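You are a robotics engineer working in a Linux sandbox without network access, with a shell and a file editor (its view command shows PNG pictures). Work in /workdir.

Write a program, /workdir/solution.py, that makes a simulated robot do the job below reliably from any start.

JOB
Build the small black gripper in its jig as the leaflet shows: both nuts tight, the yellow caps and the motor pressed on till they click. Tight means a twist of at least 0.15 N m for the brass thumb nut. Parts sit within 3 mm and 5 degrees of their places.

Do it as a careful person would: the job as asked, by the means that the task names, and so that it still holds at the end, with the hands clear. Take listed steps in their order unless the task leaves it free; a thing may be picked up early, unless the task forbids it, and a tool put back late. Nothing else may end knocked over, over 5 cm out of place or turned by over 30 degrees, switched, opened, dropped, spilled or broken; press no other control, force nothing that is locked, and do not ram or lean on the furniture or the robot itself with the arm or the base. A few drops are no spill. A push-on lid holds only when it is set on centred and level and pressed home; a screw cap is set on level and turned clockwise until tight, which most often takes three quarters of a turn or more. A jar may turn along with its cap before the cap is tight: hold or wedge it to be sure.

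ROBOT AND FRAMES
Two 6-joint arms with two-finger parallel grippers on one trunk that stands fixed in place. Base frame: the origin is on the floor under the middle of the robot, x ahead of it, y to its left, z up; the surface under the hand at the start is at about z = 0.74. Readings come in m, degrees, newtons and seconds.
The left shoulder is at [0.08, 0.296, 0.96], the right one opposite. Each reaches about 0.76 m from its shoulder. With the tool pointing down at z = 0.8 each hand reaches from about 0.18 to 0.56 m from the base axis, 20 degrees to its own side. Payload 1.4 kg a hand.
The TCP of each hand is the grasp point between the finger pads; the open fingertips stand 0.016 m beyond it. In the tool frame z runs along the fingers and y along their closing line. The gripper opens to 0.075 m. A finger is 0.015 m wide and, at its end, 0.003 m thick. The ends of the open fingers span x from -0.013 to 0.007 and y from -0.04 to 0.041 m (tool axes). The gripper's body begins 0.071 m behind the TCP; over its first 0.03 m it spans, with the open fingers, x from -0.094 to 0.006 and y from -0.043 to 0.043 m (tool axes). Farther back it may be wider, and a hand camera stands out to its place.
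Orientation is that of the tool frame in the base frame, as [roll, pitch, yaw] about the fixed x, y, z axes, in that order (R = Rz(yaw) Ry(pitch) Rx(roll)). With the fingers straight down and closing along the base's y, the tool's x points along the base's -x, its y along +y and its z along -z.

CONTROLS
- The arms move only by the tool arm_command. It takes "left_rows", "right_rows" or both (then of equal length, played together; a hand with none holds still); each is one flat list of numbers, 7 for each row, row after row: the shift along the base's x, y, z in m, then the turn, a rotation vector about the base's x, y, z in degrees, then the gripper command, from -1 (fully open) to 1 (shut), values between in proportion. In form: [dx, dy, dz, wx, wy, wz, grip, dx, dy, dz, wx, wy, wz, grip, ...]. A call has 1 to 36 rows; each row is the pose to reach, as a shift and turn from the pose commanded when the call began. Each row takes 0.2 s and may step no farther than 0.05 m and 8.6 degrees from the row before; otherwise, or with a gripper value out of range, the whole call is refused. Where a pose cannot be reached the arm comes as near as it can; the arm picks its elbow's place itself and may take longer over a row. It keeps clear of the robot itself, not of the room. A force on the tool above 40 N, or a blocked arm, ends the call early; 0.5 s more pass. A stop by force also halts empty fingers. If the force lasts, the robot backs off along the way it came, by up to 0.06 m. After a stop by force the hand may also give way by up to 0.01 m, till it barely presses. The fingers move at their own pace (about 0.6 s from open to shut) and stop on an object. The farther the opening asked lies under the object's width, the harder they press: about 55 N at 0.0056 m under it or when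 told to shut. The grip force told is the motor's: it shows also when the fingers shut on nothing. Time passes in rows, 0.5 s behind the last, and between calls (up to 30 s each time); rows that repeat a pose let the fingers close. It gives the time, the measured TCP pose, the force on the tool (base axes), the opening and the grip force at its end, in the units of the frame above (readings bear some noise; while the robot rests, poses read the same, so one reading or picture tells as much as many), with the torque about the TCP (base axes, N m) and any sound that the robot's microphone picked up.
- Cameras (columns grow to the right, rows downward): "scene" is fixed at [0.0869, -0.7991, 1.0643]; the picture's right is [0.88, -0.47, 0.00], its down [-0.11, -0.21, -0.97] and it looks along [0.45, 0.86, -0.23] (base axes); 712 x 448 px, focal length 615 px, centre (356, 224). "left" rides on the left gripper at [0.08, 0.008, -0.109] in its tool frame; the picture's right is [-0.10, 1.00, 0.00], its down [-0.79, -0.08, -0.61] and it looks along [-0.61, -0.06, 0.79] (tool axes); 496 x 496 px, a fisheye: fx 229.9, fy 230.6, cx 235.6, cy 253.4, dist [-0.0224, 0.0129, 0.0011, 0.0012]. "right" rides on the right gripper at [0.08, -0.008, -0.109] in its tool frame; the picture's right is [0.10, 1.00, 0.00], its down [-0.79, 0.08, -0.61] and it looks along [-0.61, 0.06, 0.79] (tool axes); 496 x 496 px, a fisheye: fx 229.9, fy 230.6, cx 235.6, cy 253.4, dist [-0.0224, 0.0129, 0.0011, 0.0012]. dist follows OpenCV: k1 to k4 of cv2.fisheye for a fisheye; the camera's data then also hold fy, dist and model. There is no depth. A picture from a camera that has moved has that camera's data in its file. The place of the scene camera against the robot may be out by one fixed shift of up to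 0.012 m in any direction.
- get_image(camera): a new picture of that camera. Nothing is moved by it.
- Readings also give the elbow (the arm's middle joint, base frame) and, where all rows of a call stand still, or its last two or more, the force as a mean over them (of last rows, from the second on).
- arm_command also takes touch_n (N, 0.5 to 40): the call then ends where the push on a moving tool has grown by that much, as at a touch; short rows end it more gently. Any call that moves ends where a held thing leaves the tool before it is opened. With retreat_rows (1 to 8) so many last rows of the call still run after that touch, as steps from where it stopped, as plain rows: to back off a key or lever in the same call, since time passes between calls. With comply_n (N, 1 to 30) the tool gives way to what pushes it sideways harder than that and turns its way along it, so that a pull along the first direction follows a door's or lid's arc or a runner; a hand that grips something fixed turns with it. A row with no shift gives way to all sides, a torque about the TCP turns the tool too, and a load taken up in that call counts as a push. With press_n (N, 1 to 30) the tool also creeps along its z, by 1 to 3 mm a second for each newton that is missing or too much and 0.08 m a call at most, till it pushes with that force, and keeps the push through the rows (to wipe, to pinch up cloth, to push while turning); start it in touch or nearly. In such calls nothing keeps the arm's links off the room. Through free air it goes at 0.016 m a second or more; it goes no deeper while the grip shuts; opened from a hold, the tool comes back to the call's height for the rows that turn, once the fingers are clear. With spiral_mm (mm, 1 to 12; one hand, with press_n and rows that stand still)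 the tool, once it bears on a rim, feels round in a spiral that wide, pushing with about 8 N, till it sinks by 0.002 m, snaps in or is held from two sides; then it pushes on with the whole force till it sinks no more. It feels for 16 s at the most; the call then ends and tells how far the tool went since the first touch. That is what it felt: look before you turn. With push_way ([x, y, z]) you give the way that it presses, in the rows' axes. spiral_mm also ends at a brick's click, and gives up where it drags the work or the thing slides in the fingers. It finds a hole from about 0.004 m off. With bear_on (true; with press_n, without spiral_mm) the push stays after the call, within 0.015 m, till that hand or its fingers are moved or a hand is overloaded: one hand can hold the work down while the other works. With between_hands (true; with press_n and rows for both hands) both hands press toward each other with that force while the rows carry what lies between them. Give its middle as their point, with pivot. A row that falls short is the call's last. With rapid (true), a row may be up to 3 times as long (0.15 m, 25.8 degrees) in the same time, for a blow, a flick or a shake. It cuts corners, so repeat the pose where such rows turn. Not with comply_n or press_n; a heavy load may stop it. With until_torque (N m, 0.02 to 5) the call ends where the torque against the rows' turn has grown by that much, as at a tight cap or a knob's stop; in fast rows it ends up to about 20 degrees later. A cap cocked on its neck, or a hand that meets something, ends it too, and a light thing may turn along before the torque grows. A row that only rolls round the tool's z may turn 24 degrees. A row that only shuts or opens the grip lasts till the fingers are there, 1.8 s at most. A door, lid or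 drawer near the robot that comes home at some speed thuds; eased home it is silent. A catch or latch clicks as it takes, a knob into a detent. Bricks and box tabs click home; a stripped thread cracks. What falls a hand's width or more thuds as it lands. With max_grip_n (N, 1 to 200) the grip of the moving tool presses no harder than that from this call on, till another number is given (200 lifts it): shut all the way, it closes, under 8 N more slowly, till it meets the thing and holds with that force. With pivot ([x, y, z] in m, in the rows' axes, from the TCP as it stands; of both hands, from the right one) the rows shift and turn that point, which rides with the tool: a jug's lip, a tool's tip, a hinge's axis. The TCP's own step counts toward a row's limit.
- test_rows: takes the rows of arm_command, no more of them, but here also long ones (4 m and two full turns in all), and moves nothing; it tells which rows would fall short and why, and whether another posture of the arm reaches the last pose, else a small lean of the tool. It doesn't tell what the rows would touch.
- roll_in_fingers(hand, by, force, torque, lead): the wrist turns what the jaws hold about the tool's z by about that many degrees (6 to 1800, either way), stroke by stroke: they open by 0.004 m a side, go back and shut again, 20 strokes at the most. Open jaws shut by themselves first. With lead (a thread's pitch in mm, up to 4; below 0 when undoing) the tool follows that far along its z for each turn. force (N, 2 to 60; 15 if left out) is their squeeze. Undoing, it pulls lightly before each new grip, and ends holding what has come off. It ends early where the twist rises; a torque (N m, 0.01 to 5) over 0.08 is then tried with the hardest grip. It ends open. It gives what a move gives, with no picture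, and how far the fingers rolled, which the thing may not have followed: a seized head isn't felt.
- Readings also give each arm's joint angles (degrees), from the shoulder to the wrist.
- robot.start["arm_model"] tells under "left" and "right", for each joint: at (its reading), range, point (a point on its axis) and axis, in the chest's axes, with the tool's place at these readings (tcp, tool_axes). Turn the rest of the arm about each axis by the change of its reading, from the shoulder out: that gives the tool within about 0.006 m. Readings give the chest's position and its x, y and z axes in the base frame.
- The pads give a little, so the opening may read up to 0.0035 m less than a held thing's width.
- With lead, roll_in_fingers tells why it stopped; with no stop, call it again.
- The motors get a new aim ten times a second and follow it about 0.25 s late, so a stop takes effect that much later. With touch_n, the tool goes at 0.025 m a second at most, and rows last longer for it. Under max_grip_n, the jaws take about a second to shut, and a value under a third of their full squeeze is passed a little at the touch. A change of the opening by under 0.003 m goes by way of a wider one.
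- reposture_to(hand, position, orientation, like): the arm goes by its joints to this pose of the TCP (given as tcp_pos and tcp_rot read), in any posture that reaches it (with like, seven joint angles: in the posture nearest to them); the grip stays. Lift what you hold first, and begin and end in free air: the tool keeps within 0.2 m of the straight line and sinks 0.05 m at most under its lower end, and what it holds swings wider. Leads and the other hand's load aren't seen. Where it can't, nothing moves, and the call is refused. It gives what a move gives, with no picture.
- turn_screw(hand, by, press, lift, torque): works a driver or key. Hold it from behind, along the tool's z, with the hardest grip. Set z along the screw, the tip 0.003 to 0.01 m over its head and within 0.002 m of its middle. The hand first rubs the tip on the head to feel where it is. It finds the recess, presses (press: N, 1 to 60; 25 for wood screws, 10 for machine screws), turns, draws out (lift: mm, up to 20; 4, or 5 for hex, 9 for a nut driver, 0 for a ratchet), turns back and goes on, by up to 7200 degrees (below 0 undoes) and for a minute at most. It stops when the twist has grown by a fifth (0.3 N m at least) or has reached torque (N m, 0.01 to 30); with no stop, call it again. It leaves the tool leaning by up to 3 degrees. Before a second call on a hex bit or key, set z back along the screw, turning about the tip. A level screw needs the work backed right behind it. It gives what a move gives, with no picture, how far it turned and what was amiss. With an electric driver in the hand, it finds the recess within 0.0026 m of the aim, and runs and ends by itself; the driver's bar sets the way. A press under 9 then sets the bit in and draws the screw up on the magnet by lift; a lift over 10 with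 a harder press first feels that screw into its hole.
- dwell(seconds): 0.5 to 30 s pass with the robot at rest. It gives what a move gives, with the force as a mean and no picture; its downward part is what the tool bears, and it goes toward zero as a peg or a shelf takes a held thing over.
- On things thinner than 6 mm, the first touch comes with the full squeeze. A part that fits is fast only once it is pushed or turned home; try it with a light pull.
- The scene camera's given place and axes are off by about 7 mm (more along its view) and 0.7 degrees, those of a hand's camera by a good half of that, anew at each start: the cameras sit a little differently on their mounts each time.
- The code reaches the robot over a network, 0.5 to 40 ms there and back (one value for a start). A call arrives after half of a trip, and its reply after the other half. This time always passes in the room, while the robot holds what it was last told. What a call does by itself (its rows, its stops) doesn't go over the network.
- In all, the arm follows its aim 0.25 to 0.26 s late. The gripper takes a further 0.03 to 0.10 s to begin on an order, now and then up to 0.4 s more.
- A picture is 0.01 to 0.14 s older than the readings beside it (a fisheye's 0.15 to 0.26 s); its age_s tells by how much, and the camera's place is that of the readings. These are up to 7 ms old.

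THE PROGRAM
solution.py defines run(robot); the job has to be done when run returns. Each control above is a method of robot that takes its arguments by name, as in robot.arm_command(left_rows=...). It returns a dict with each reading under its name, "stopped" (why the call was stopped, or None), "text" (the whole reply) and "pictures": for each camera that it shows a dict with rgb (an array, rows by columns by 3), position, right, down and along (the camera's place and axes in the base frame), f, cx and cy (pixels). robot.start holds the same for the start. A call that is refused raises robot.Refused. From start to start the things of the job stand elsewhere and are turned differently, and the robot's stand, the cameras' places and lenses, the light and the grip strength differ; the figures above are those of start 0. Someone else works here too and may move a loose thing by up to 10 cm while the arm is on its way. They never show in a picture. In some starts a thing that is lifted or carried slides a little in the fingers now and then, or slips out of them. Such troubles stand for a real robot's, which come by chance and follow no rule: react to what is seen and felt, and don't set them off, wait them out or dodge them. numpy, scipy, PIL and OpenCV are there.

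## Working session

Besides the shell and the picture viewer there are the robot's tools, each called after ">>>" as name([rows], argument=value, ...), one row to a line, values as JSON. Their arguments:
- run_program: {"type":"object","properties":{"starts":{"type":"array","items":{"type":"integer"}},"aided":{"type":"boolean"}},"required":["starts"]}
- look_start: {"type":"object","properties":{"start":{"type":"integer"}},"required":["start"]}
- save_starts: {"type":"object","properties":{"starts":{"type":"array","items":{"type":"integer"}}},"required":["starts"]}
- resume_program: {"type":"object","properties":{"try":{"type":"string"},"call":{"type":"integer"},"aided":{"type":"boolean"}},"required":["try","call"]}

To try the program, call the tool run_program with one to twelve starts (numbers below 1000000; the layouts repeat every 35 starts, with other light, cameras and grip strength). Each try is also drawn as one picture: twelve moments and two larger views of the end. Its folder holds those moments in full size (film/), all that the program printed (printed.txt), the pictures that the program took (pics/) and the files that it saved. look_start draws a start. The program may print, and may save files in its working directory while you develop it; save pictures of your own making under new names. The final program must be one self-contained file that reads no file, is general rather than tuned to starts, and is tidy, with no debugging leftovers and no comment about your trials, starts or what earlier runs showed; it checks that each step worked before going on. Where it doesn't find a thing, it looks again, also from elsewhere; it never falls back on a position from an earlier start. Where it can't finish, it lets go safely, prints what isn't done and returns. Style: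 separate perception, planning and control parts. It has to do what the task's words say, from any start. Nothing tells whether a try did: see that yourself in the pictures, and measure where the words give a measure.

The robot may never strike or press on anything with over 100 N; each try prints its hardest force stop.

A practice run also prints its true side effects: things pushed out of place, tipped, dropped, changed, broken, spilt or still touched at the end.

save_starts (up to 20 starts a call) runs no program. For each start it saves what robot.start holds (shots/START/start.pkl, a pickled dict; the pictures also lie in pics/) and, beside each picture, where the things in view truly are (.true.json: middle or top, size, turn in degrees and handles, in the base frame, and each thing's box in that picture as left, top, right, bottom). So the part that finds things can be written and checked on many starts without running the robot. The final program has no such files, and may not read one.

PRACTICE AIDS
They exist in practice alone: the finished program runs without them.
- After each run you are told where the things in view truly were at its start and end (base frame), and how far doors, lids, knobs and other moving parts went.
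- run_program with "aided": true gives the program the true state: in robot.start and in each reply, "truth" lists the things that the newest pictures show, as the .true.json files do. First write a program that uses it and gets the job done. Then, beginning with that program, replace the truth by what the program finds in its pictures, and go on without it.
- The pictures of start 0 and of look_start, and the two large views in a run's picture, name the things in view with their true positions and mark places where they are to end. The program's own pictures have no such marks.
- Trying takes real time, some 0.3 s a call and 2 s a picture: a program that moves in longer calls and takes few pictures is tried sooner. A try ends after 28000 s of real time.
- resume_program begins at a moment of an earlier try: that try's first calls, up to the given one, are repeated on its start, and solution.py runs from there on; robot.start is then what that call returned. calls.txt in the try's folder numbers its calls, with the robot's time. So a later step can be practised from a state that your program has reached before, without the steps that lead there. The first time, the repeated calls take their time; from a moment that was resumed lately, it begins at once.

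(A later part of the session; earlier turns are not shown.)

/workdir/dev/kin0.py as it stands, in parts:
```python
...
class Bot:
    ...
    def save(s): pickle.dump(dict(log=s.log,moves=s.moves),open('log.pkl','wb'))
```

```bash
cd /workdir && cat > dev/sheet.py <<'E'
import sys,glob,os
from PIL import Image,ImageDraw
run=sys.argv[1]; ns=[int(x) for x in sys.argv[2:]]
calls=[(int(l.split()[0]),l.split()[1]) for l in open(f'runs/{run}/calls.txt') if 'get_image' in l]
pics=sorted([f for f in glob.glob(f'runs/{run}/pics/*.png') if not os.path.basename(f).startswith('000')],key=lambda f:int(os.path.basename(f).split('_')[0]))
print(len(calls),len(pics))
m={c:(p,t) for (c,t),p in zip(calls,pics)}
ims=[]
for n in ns:
    f,t=m[n]
    im=Image.open(f).convert('RGB').rotate(180); ImageDraw.Draw(im).text((4,4),f'{n} {t}s '+os.path.basename(f),fill=(255,255,0)); ims.append(im)
c=4 if len(ims)>6 else 3
W=Image.new('RGB',(496*c,496*((len(ims)+c-1)//c)))
for i,im in enumerate(ims): W.paste(im,(496*(i%c),496*(i//c)))
W.save('/tmp/a.png')
E
python dev/sheet.py 036_start22 687 690 698 711 720 727 730 741 744 755 766 773
```

```text
481 481
```

View /tmp/a.png

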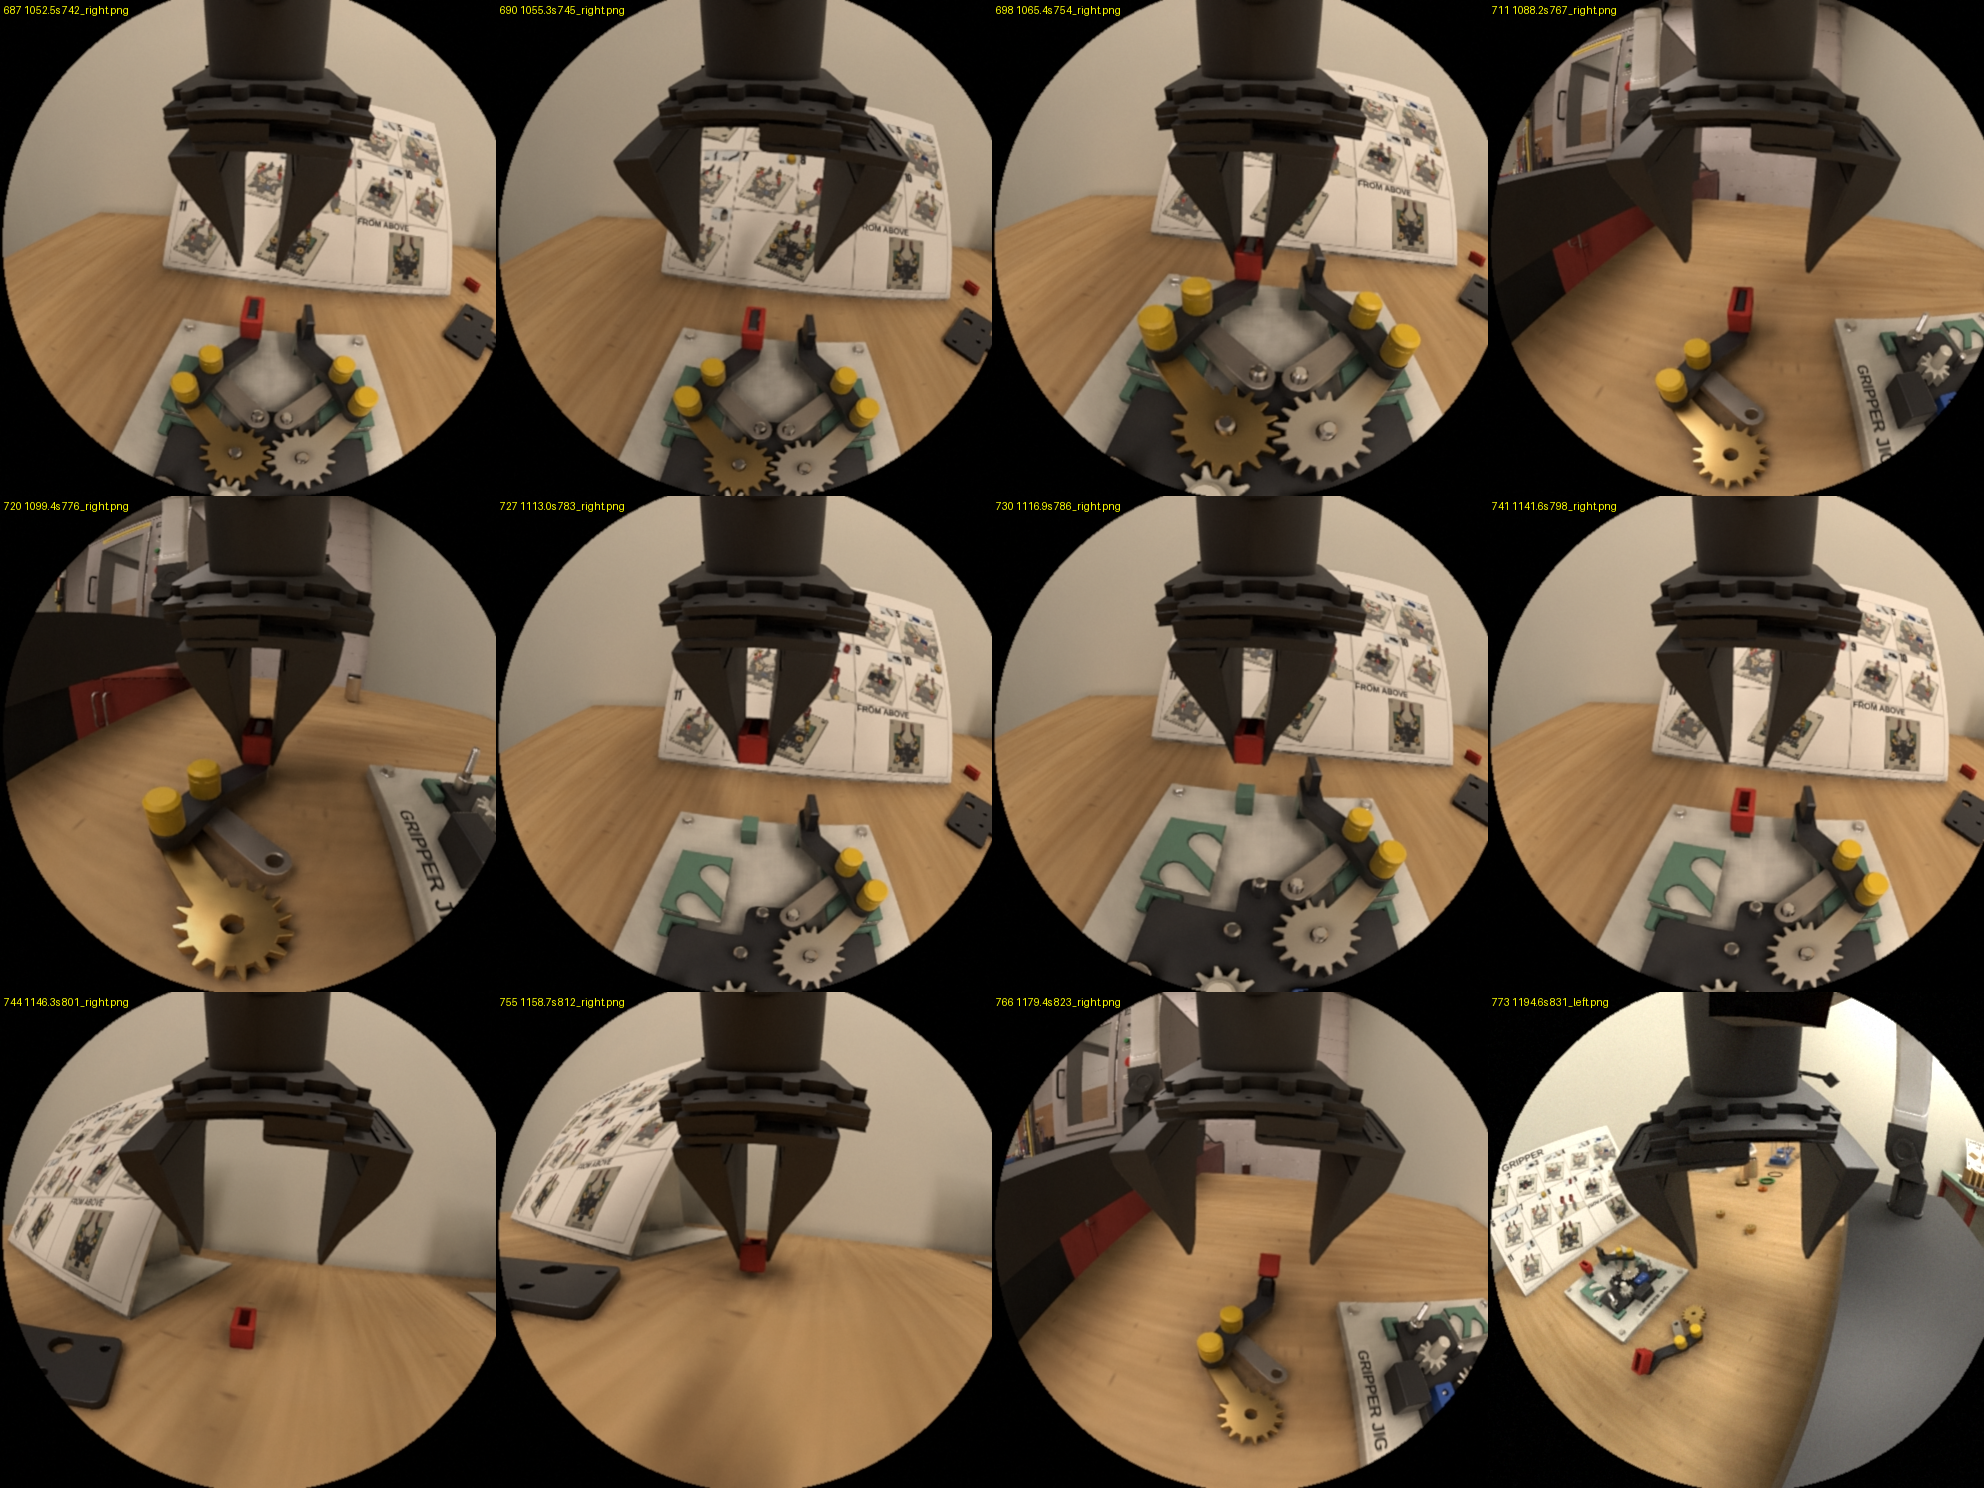

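```bash
cd /workdir && cat src/g_bench.py && sed -n 1,200p src/d_vision.py
```

```text
# ======================================================================================
# Perception: the work in the jig, and the part in the hand
# ======================================================================================

UNITS = np.r_[[MM] * 3, [DEG] * 3]
CAMERA_SPREAD = np.array([1.5, 1.5, 1.5, 0.3, 0.3, 0.3]) * UNITS


class Freedom:
    """How far a thing may be from where it is thought: six spreads about a pivot's axes."""

    def __init__(self, thing, spread, pivot=None):
        self.thing, self.spread = thing, np.asarray(spread)
        self.pivot = pose(thing.middle) if pivot is None else pivot
        self.from_pivot = inverse(self.pivot) @ thing.place

    def place(self, step):
        return self.pivot @ nudged(np.eye(4), step) @ self.from_pivot

    def trials(self):
        """Steps that cover the likely poses, on those axes that move the thing's edges noticeably."""
        pitches = MM / np.r_[1, 1, 1, [length(apply(self.from_pivot, self.thing.kind.shape.points)).max()] * 3]
        return lattice(*[(2.5 * spread, max(pitch, spread / 3)) if spread > 0.8 * pitch else None
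                         for spread, pitch in zip(self.spread, pitches)])


def play_of(part):
    """The freedom that a part keeps in its seat; a finger swings a little about its two pins."""
    if part.kind in (LEFT_FINGER, RIGHT_FINGER):
        return Freedom(part, np.array([0.25, 0.25, 0.01, 0.01, 0.01, 1.6]) * UNITS, part.place @ pose((0, 12 * MM, 0)))
    return Freedom(part, np.array([0.5, 0.5, 0.01, 0.01, 0.01, 0.8]) * UNITS)


def blockers_in(view, things):
    return [view.own_hand()] + [(thing.kind.shape, inverse(view.camera) @ thing.place) for thing in things]


def fit_thing(view, freedom, others=()):
    """The thing as the view shows it, scored by its edges. The others may hide some of it."""
    into, trials = inverse(view.camera), freedom.trials()
    sighting = Sighting(view, freedom.thing.kind.shape, lambda x: into @ freedom.place(x), blockers_in(view, others))
    start, _ = sweep([sighting], np.zeros(6), trials, penalties=0.004 * length(trials / freedom.spread) ** 2)
    x, _ = align([sighting], freedom.spread, start, (4, 3))
    DEBUG(fit=(view, [sighting], x))
    return Thing(freedom.thing.kind, freedom.place(x), sighting.support)


def least_score(kind):
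    """How well a part has to show on the work to be believed. Black hardly stands out there, and metal matches many edges."""
    if kind.upright in (BODY, COVER, LEFT_FINGER, RIGHT_FINGER):
        return 0.28
    return 0.48 if kind.tone in ("steel", "brass") else 0.4


def fit_seated(view, kind, seat, others):
    """A part that has been let go at its seat. Returns it as seen, and the verdict: right, askew or unseen."""
    snug, free = (fit_thing(view, Freedom(Thing(kind, seat), np.array(spread) * UNITS, seat), others)
                  for spread in ([0.4, 0.4, 0.7, 0.5, 0.5, 1.5], [2, 2, 1.5, 0.5, 0.5, 5 if kind.period else 0.01]))
    turned = abs(wrapped(yaw_of(free.place) - yaw_of(seat), kind.period or 1e-3)) > 4 * DEG and free.score > snug.score - 0.02
    if max(snug.score, free.score) < least_score(kind):
        return free, "unseen"
    if snug.score > max(0.28, free.score - 0.12) and not turned:
        return free, "right"
    return free, "askew" if free.score > 0.4 else "unseen"


def unexplained(view, things, grid, table):
    """A mask of the pixels that look down on the table, and show neither the hand, an edge of a thing nor the jig's lettering."""
    eye, rays = view.camera[:3, 3], view.rays(np.indices(view.rgb.shape[:2]).T) @ view.camera[:3, :3].T
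    mask = view.free_pixels() * table[grid.cells(eye + rays * (TABLE - eye[2]) / np.minimum(rays[..., 2:], -0.01))]
    for thing in things:
        sighting = Sighting(view, thing.kind.shape, inverse(view.camera).dot, blockers_in(view, set(things) - {thing}))
        sighting.choose_edges(thing.place)
        columns, rows = sighting.pixels.round().astype(int).T
        mask[rows, columns] = 0
        if thing.kind is JIG:
            cv2.fillConvexPoly(mask, view.pixels_of(apply(thing.place, JIG_LETTERING)).astype(np.int32), 0)
    return cv2.erode(mask, np.ones((5, 5)))


def best_shown(kind, places, masks):
    """Of poses that are turned about alike, the one whose edges show best. masks maps views to the pixels that count."""
    scores = np.zeros(len(places))
    for view, mask in masks.items():
        seen = inverse(view.camera) @ places
        sighting = Sighting(view, kind.shape, inverse(view.camera).dot)
        sighting.choose_edges(places[len(places) // 2])
        if sighting.count >= 6:
            some = np.random.default_rng(0).permutation(sighting.count)[:120]
            pixels = view.project(np.inner(sighting.edges.points[some], seen[:, :3, :3]) + seen[:, :3, 3])
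            strength = view.edge_strength(pixels, sighting.normals[some], sighting.edges.materials[some], 1.3)
            scores += np.average((clearness(strength) - 0.25) * sample(mask, pixels), 0, sighting.share[some]) * sighting.share.sum()
    return Thing(kind, places[scores.argmax()], scores.max())


def jiggled(guess, masks):
    """The pose near the guess, at any slant, in which the part's edges show best."""
    random = np.random.default_rng(0)
    for scale in (1, 1, 0.7, 0.5, 0.35, 0.25, 0.15):
        steps = random.normal(size=(701, 6)) * np.array([3, 3, 3, 7, 7, 4]) * UNITS * scale
        steps[len(steps) // 2] = 0
        moves = many_poses(guess.middle + steps[:, :3], steps[:, 3:])
        guess = best_shown(guess.kind, moves @ pose(-guess.middle) @ guess.place, masks)
    return guess


def fit_freely(guess, views, others):
    """A part very near the guess, at any slant, as the views show it."""
    def sighting(view):
        return Sighting(view, guess.kind.shape, lambda x: inverse(view.camera) @ freedom.place(x), blockers_in(view, others))

    freedom = Freedom(guess, np.array([1, 1, 1, 2, 2, 2]) * UNITS)
    sightings = [sighting(view) for view in views]
    x, _ = align(sightings, freedom.spread, None, (4, 3))
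    return Thing(guess.kind, freedom.place(x), mean_support(sightings), sum(sighting.share.sum() for sighting in sightings))


def best_fit(guesses, masks, things):
    """The likeliest of the fits that start from the guesses."""
    def likelihood(fit):
        return best_shown(fit.kind, fit.place[None], masks).score * fit.score ** 2 * (1.25 if fit.kind is fit.kind.upright else 1)

    FITS[:] = [(guess, fit, likelihood(fit)) for guess in guesses for fit in [fit_freely(jiggled(guess, masks), masks, things)]]  # dev
    return max(FITS, key=lambda fit: fit[2])[1]  # dev
    return max((fit_freely(jiggled(guess, masks), masks, things) for guess in guesses), key=likelihood)


def find_on_work(rests, masks, things):
    """The likeliest pose of a part that lies on the things. Each of the rests is a kind, with poses that it may have."""
    guesses = sorted((best_shown(kind, places, masks) for kind, places in rests), key=lambda guess: -guess.score)
    kinds = [guess.kind for guess in guesses]
    return best_fit([guess for rank, guess in enumerate(guesses) if rank < 16 or kinds[:rank].count(guess.kind) < 8], masks, things)


FITS = []  # dev
def fit_work(view, jig, bases, others):
    """Corrects the view's camera against the jig. Returns the bases, fitted within their play."""
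    freedoms = [play_of(base) for base in bases]
    things, camera = {jig, *bases, *others}, view.camera

    def sighting(i, thing):
        def pose_of(x):
            return inverse(nudged(camera, x[:6])) @ (freedoms[i - 1].place(x[6 * i:6 * i + 6]) if i else jig.place)

        return Sighting(view, thing.kind.shape, pose_of, blockers_in(view, things - {thing}), np.unique(np.r_[:6, 6 * i:6 * i + 6]))

    sightings = [sighting(i, thing) for i, thing in enumerate([jig] + bases)]
    spread = np.concatenate([CAMERA_SPREAD] + [freedom.spread for freedom in freedoms])
    x, _ = align(sightings[:1], spread, None, (6,))
    x, _ = align(sightings, spread, x, (6, 4, 3))
    DEBUG(fit=(view, sightings, x))
    view.camera = nudged(camera, x[:6])
    return [Thing(base.kind, view.camera @ seen.pose_of(x), seen.support) for base, seen in zip(bases, sightings[1:])]


# ======================================================================================
# Perception: fitting the models to the pictures
# ======================================================================================


def sample(image, pixels):
    """The image's values at sub-pixel places, given as an array of shape (rows, columns, 2)."""
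    return cv2.remap(image, pixels.astype(np.float32), None, cv2.INTER_LINEAR)


class View:
    """One picture of a hand's camera, with the fisheye's model and the state of the arm."""

    FIELD = 246.0
    USEFUL_ROWS = 400

    def __init__(self, picture, arm, joints, trend, opening):
        self.rgb = np.asarray(picture["rgb"])
        self.focal = np.array([picture["f"], picture["fy"]])
        self.centre = np.array([picture["cx"], picture["cy"]])
        self.distortion = np.r_[np.asarray(picture["dist"])[::-1], 1.0]
        self.gain = 140.0 / max(np.percentile(self.rgb[20:230:2, 100:380:2, 1], 75), 70)
        self.arm, self.joints, self.trend, self.opening = arm, joints, trend, opening
        self.camera = self.reckoned_camera()

    def reckoned_camera(self, errors=None):
        return self.arm.tool(self.joints, self.trend, errors) @ self.arm.mount(errors)

    def own_hand(self, margin=1.5 * MM):
        """The hand that carries the camera, as a blocker."""
        return hand_hulls(round(self.opening / MM), margin), inverse(self.arm.mount())

    def pixels_of(self, points):
        return self.project(apply(inverse(self.camera), points))

    def free_pixels(self):
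        """A mask of the pixels that show the room rather than the hand or the lens's rim."""
        grid = np.dstack(np.meshgrid(*[np.arange(1.5, len(self.rgb), 4)] * 2))
        hand, mount = hand_hulls(round(self.opening / MM), 4 * MM), self.arm.mount()
        hidden = hand.hides(apply(mount, self.rays(grid.reshape(-1, 2))), mount[:3, 3]).reshape(grid.shape[:2])
        return cv2.resize((self.shows(grid) & ~hidden).astype(np.uint8), self.rgb.shape[:2])

    def project(self, points):
        """Pixels of points that are given in the camera's frame."""
        off_axis = length(points[..., :2]) + 1e-12
        angle = np.arctan2(off_axis, points[..., 2])
        scale = angle * np.polyval(self.distortion, angle ** 2) / off_axis
        return self.centre + self.focal * scale[..., None] * points[..., :2]

    def rays(self, pixels):
        plane = (np.asarray(pixels, float) - self.centre) / self.focal
        angle = bent = length(plane)
        for _ in range(4):
            angle = bent / np.polyval(self.distortion, angle ** 2)
        return np.concatenate([unit(plane) * np.sin(angle)[..., None], np.cos(angle)[..., None]], -1)

    def shows(self, pixels):
        inside = (pixels > 4).all(-1) & (pixels < (self.rgb.shape[1] - 5, self.USEFUL_ROWS - 5)).all(-1)
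        return inside & (length(pixels - self.centre) < self.FIELD)

    def edge_strength(self, pixels, normals, materials, blur):
        """How well the picture at pixels (edges x trials x 2) looks like each edge."""
        across, down = gradients(self, blur)
        normals = normals.astype(np.float32)[:, None]
        fall = -(sample(across, pixels) * normals[..., :1] + sample(down, pixels) * normals[..., 1:])
        colours = np.array(list(EDGE_COLOURS.values()), np.float32)[materials]
        strength = np.einsum("nkc,nc->nk", fall, colours)
        metal = materials == METAL
        if metal.any():
            red, green, blue = np.moveaxis(fall[metal], -1, 0)
            strength[metal] = np.hypot(0.5 * red + 0.5 * green, 2.0 * blue - 1.4 * red)
        return np.maximum(strength, 0)


@functools.lru_cache(maxsize=10)
def gradients(view, blur):
    smooth = cv2.GaussianBlur(view.rgb[:view.USEFUL_ROWS].astype(np.float32), (0, 0), blur)
    scale = view.gain * np.hypot(blur, 0.9) / 8
    return [cv2.Sobel(smooth, -1, *order, scale=scale) for order in ((1, 0), (0, 1))]


class Sighting:
    """The edges of one thing in one view. pose_of(x) is the thing's pose in the camera's frame."""

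    def __init__(self, view, shape, pose_of, blockers=(), unknowns=slice(None)):
        self.view, self.shape, self.pose_of = view, shape, pose_of
        self.blockers, self.unknowns = blockers, unknowns
        self.support, self.count = 0.0, 0

    def choose_edges(self, x):
        """Keeps the edges that are in sight; blockers are (thing, pose in the camera's frame)."""
        seen = self.pose_of(x)
        edges = self.shape.edges_from(inverse(seen)[:3, 3])
        edges = edges[self.view.shows(self.view.project(apply(seen, edges.points)))]
        for blocker, place in self.blockers:
            into = inverse(place)
            edges = edges[~blocker.hides(apply(into @ seen, edges.points), into[:3, 3])]
        self.edges, self.count = edges, len(edges)
        self.pixels = self.project(x)
        along = self.view.project(apply(seen, edges.points + MM * edges.tangents)) - self.pixels
        outward = self.view.project(apply(seen, edges.points + MM * edges.outward)) - self.pixels
        normals = unit(along[:, ::-1] * (1, -1))
        self.normals = normals * np.where(np.sum(normals * outward, 1) < 0, -1, 1)[:, None]
        self.share = np.clip(length(along) / 2, 0.05, 1.0)

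    def project(self, x):
        return self.view.project(apply(self.pose_of(x), self.edges.points))

    def slopes(self, x, scales):
        """How far each edge point moves in the picture for one unit of each unknown."""
        slopes = np.zeros(self.pixels.shape + (len(x),))
        slopes[..., self.unknowns] = np.stack([self.project(x + 1e-3 * step) - self.pixels
                                               for step in np.diag(scales)[self.unknowns]], -1) * 1e3
        return slopes

    def find_candidates(self, reach):
        """The three strongest edges of the picture along each edge point's normal."""
        offsets = np.arange(-reach, reach + 0.1, 0.5)
        places = self.pixels[:, None] + offsets[:, None] * self.normals[:, None]
        profile = self.view.edge_strength(places, self.normals, self.edges.materials, 0.6)
        before, at, after = profile[:, :-4], profile[:, 2:-2], profile[:, 4:]
        peaks = np.where((at >= profile[:, 1:-3]) & (at > profile[:, 3:-1]), at, 0)
        exact = offsets[2:-2] + np.clip(0.5 * (after - before) / np.maximum(2 * at - before - after, 1e-3), -0.6, 0.6)
        best = np.argsort(-peaks, 1)[:, :3]
        self.found = np.take_along_axis(exact, best, 1)
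        self.quality = clearness(np.take_along_axis(peaks, best, 1))

    def pull(self, moved, width):
        """For edge points moved so far: the way left to the picture's edge, and its weight."""
        gaps = self.found - moved[:, None]
        liking = self.quality * np.exp(-0.5 * (gaps / width) ** 2)
        total = liking.sum(1) + 1e-9
        self.support = np.average(liking.max(1), weights=self.share)
        weights = self.share * self.quality[np.arange(len(gaps)), liking.argmax(1)]
        return (liking * gaps).sum(1) / total, weights * total / (total + 0.15)


def clearness(strength):
    return strength ** 2 / (strength ** 2 + 5.0 ** 2)


def mean_support(sightings):
    return np.average([sighting.support for sighting in sightings], weights=[sighting.count + 1e-6 for sighting in sightings])


def align(sightings, spread, start=None, reaches=(6, 3)):
    """Finds the unknowns x for which the models' edges lie on the pictures' edges.

    spread tells how far from zero each unknown is expected. Returns x and the information
    matrix that the pictures give about it.
    """
    spread = np.asarray(spread, float)
    x = np.zeros(len(spread)) if start is None else np.array(start, float)
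    information = np.zeros((len(x), len(x)))
    for reach in reaches:
        for sighting in sightings:
            sighting.choose_edges(x)
        used = [sighting for sighting in sightings if sighting.count >= 6]
        slopes = [np.einsum("nck,nc->nk", sighting.slopes(x, spread), sighting.normals) for sighting in used]
        for sighting in used:
            sighting.find_candidates(reach + 1)
        step = np.zeros(len(x))
        for width in np.geomspace(reach / 2.5, max(0.7, reach / 6), 8):
            information, gradient = np.zeros_like(information), -(x / spread + step)
            for sighting, slope in zip(used, slopes):
                gaps, weights = sighting.pull(slope @ step, width)
                weighted = slope.T * weights / width ** 2
                information += weighted @ slope
                gradient += weighted @ gaps
            step += np.linalg.solve(information + np.eye(len(x)), gradient)
        x += step * spread
    return x, information / np.outer(spread, spread)


def sweep(sightings, start, steps, blur=1.2, most=130, penalties=0.0):
    """Tries all the given steps from start. Returns the best unknowns and their score."""
    scores, total = np.zeros(len(steps)), 1e-9
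    for sighting in sightings:
        sighting.choose_edges(start)
        if sighting.count < 6:
            continue
        some = np.random.default_rng(0).permutation(sighting.count)[:most]
        slopes = sighting.slopes(start, np.full(len(start), 0.01))[some] * 100
        for batch in (slice(first, first + 4000) for first in range(0, len(steps), 4000)):
            places = sighting.pixels[some, None] + np.swapaxes(slopes @ steps[batch].T, 1, 2)
            strength = sighting.view.edge_strength(places, sighting.normals[some], sighting.edges.materials[some], blur)
            scores[batch] += sighting.share[some] @ (strength / (strength + 8.0))
        total += sighting.share[some].sum()
    best = np.argmax(scores / total - penalties)
    return start + steps[best], scores[best] / total


def lattice(*axes):
    """All combinations of steps; each axis is (half range, pitch), or None to stay."""
    ranges = [[0.0] if axis is None else axis[1] * np.arange(-round(axis[0] / axis[1]), round(axis[0] / axis[1]) + 1)
              for axis in axes]
    return np.array(list(itertools.product(*ranges)))
```

```bash
cd /workdir && cat src/c_things.py | sed -n 60,190p; ls dev; cat runs/036_start22/pics/742_right.json
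```

```text
def finger_solids():
    spine = np.array([(0, 0), IDLER_PIN - GEAR_PIN, (FINGER_TAB[0], 52), (FINGER_TAB[0], 75.5)])
    ways = unit(np.diff(spine, axis=0))
    angles, normals = np.arctan2(ways[:, 1], ways[:, 0]) / DEG, ways[:, ::-1] * (1, -1)
    widths = np.array([7.5, 7.0, 6.9])
    mitres = np.array([np.linalg.solve(normals[i:i + 2], widths[i:i + 2]) for i in (0, 1)])
    outline = np.vstack([arc(spine[0], widths[0], angles[0] + 90, angles[0] + 270), spine[1:3] + mitres,
                         arc(spine[3], widths[2], angles[2] - 90, angles[2] + 90), (spine[1:3] - mitres)[::-1]])
    return [Solid("black", 0, 7, outline, [circle(hole, 6.7) for hole in spine[:2]]),
            Solid("black", 7, 25, box(*(FINGER_TAB - (2.7, 11)), *(FINGER_TAB + (2.7, 11))))]


def cover_solids():
    holes = [circle(at * (side, 1), size) for side in (-1, 1) for at, size in ((GEAR_PIN, 7.5), (IDLER_PIN, 7.5), (STUD, 6.3))]
    return [Solid("black", 0, 6, PLATE_OUTLINE, holes + [circle(PINION_PIN, 17)])]


class Kind:
    """A kind of thing: its shape, its colour at the height shown_at, and the turn that maps it on itself."""

    def __init__(self, name, solids, tone=None, period=360, shown_at=5):
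        self.name, self.shape, self.tone = name, Shape(solids), tone
        self.period, self.shown_at = period * DEG, shown_at * MM
        self.upright, self.rest = self, np.eye(4)


class ToppledKind:
    """A kind of part that lies on another of its sides. It is found and held like a kind of its own."""

    def __init__(self, upright, turn):
        self.upright, self.rest = upright, pose(-(upright.shape.points @ turn[2]).min() * UP, turn)
        self.shape = ToppledShape(upright.shape, self.rest)
        self.tone = "steel" if upright is MOTOR else upright.tone
        self.period, self.shown_at = 2 * np.pi, self.shape.middle[2]


@functools.lru_cache(maxsize=None)
def sides_of(kind):
    """The kind itself, and the ways in which it is likely to lie after a fall."""
    sides = [kind]
    for (x, y, z), height in sorted(zip(*kind.shape.stable_faces()), key=lambda face: face[1]):
        turn = rot_y(np.arctan2(np.hypot(x, y), -z)) @ rot_z(-wrapped(np.arctan2(y, x), kind.period or 1e-9))
        same_upside_down = z > 0.99 and kind in (PAD, SENSOR)
        if height < 24 * MM and not same_upside_down and all(turn[2] @ side.rest[2, :3] < np.cos(20 * DEG) for side in sides):
            sides.append(ToppledKind(kind, turn))
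    return sides


class Thing:
    """One thing of a kind, at a pose. A fit tells the extent of its edges in sight, and scores how well they show."""

    def __init__(self, kind, place, score=1.0, extent=0.0):
        self.kind, self.place, self.score, self.extent = kind, place, score, extent

    @property
    def middle(self):
        return apply(self.place, self.kind.shape.middle)

    @property
    def on_table(self):
        return self.place[2, 3] < TABLE + 5 * MM and tilt_of(self.place) < 3 * DEG

    def overlaps(self, other):
        """Whether the two claim the same patch of the table."""
        small, large = sorted((self, other), key=lambda thing: thing.kind.shape.radius)
        if length(self.middle[:2] - other.middle[:2]) > large.kind.shape.radius + small.kind.shape.radius:
            return False
        heights = large.kind.shape.height_at(apply(inverse(large.place) @ small.place, small.kind.shape.sole))
        return np.mean(heights > large.kind.shape.low[2]) > 0.25


JIG = Kind("jig", jig_solids())
BODY = Kind("body", body_solids(), "black")
BRASS_LINK = Kind("brass gear link", gear_link_solids(), "brass")
STEEL_LINK = Kind("steel gear link", gear_link_solids(), "steel")
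IDLER = Kind("idler link", idler_solids(), "steel")
SENSOR = Kind("sensor", [Solid("blue", 0, 8, box(-12, -7, 12, 7, 2), [circle((x, 0), 4.8) for x in (-6, 6)], 0.8)], "blue", 180)
PINION = Kind("pinion", [Solid("white", 0, 7, teeth(10, 7.7, 11.5, 3.0, 1.4, 0), [circle((0, 0), 6)], 0.8),
                         pin((0, 0), 8, 7, 21.5, "white")], "white", 36)
LEFT_FINGER = Kind("left finger", [solid.mirror() for solid in finger_solids()], "black")
RIGHT_FINGER = Kind("right finger", finger_solids(), "black")
CAP = Kind("cap", [Solid("yellow", 0, 10.3, circle((0, 0), 13.6), [circle((0, 0), 6.5)], 0.8),
                   pin((0, 0), 11.2, 10.3, 12.6)], "yellow", 0)
PAD = Kind("pad", [Solid("red", 0, 16, box(-7.5, -15, 7.5, 15, 1.0), [box(-3.5, -11.4, 3.5, 11.4)])], "red", 180)
COVER = Kind("cover", cover_solids(), "black")
NUT = Kind("nut", [Solid("metal", bottom, top, circle((0, 0), size), [circle((0, 0), 6.5)])
                   for bottom, top, size in ((0, 4.8, 14), (4.8, 15.8, 23.5))], "brass", 0)
MOTOR = Kind("motor", [pin((0, 0), 16, 0, 5.2, None), pin((0, 0), 26.2, 5.2, 43.5), pin((0, 0), 23.3, 43.5, 49.3, "black")],
             "black", 0, shown_at=47)

# A robot finger in the tool's axes, with y counted from its pad: the outline that the hand's
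# camera sees, and cross-sections as (z, x of its back, y of its inner face, y of its outer face).
FINGER_OUTLINE = np.array([(6.3, 23.3, -49.8), (6.3, 15.9, -31.8), (6.3, 7.6, -12.0), (6.3, 3.1, 13.2), (5.9, 2.6, 16.0),
                           (6.0, 0.1, 14.9), (-4.3, -0.2, 14.0), (-20.7, 0.3, -2.4), (-44.3, 2.2, -27.0)]) * MM
FINGER_SECTIONS = np.array([(16, -4, 0, 2.8), (-12, -28, 0.8, 7.6), (-48, -80, 3, 23), (-60, -93, 3.6, 24)]) * MM
FINGER_FRONT = 6.3 * MM
FULL_OPENING = 75 * MM


class OpenFingers:
    """The outline of the fully opened fingers, for locating the hand in its own camera."""

    def __init__(self):
        rows = []
        outwards = [(0, 1, 0)] * 4 + [(0, 0, 1)] + [(0, -1, 0)] * 3
        for side in ((1, 1, 1), (1, -1, 1)):
            for start, end, outward in zip(FINGER_OUTLINE, FINGER_OUTLINE[1:], outwards):
                count = max(2, round(length(end - start) / (1.5 * MM)))
                for share in (np.arange(count) + 0.5) / count:
                    point = start + share * (end - start) + (0, FULL_OPENING / 2, 0)
                    rows.append(np.array([point, unit(end - start), outward]) * side)
        self.edges = Edges(*np.swapaxes(rows, 0, 1), np.full(len(rows), MATERIALS.index("black")))

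    def edges_from(self, _eye):
        return self.edges


@functools.lru_cache(maxsize=None)
def hand_hulls(opening_mm, margin=1.5 * MM):
    """The fingers and the gripper's body, as things that block a view."""
    corner_sets = [list(itertools.product((-0.095, 0.01), (-0.063, 0.063), (-0.09, -0.05))),
                   list(itertools.product((-0.078, -0.01), (-0.034, 0.034), (-0.25, -0.09)))]
    for side in (-1, 1):
        sections = [[(x, side * (opening_mm * MM / 2 + y), z) for x in (back, FINGER_FRONT) for y in faces]
                    for z, back, *faces in FINGER_SECTIONS]
        corner_sets += [lower + upper for lower, upper in zip(sections, sections[1:])]
    return Hulls(corner_sets, margin)


aims.py
astray.py
build.py
cases.py
drift.py
ed.py
ends.py
fitfing.py
fitjig.py
fitkin.py
fitkin2.py
fitkin3.py
fitparts.py
fitround.py
fits.py
harness.py
intr.py
jt.py
kin0.py
lg
lint.py
load.py
m.py
mkins.py
mkset.py
moves.py
noway.py
nuts.py
pads.py
pecks.py
pk
rect0.py
reg.py
seated.py
sheet.py
slides.py
sm.py
st
t_cal.py
t_det.py
t_fake.py
t_ins.py
t_plan.py
t_reach.py
t_review.py
t_seat.py
tl
track.py
util0.py
views.py
x1.py
x2.py
x3.py
x4.py
x_survey.py
{"position": [0.4451, -0.0542, 0.8959], "right": [-0.086, 0.9948, -0.0531], "down": [0.3685, 0.0813, 0.926], "along": [0.9257, 0.0601, -0.3736], "f": 229.9, "cx": 235.6, "cy": 253.4, "fy": 230.6, "dist": [-0.0224, 0.0129, 0.0011, 0.0012], "model": "fisheye", "age_s": 0.238}
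```

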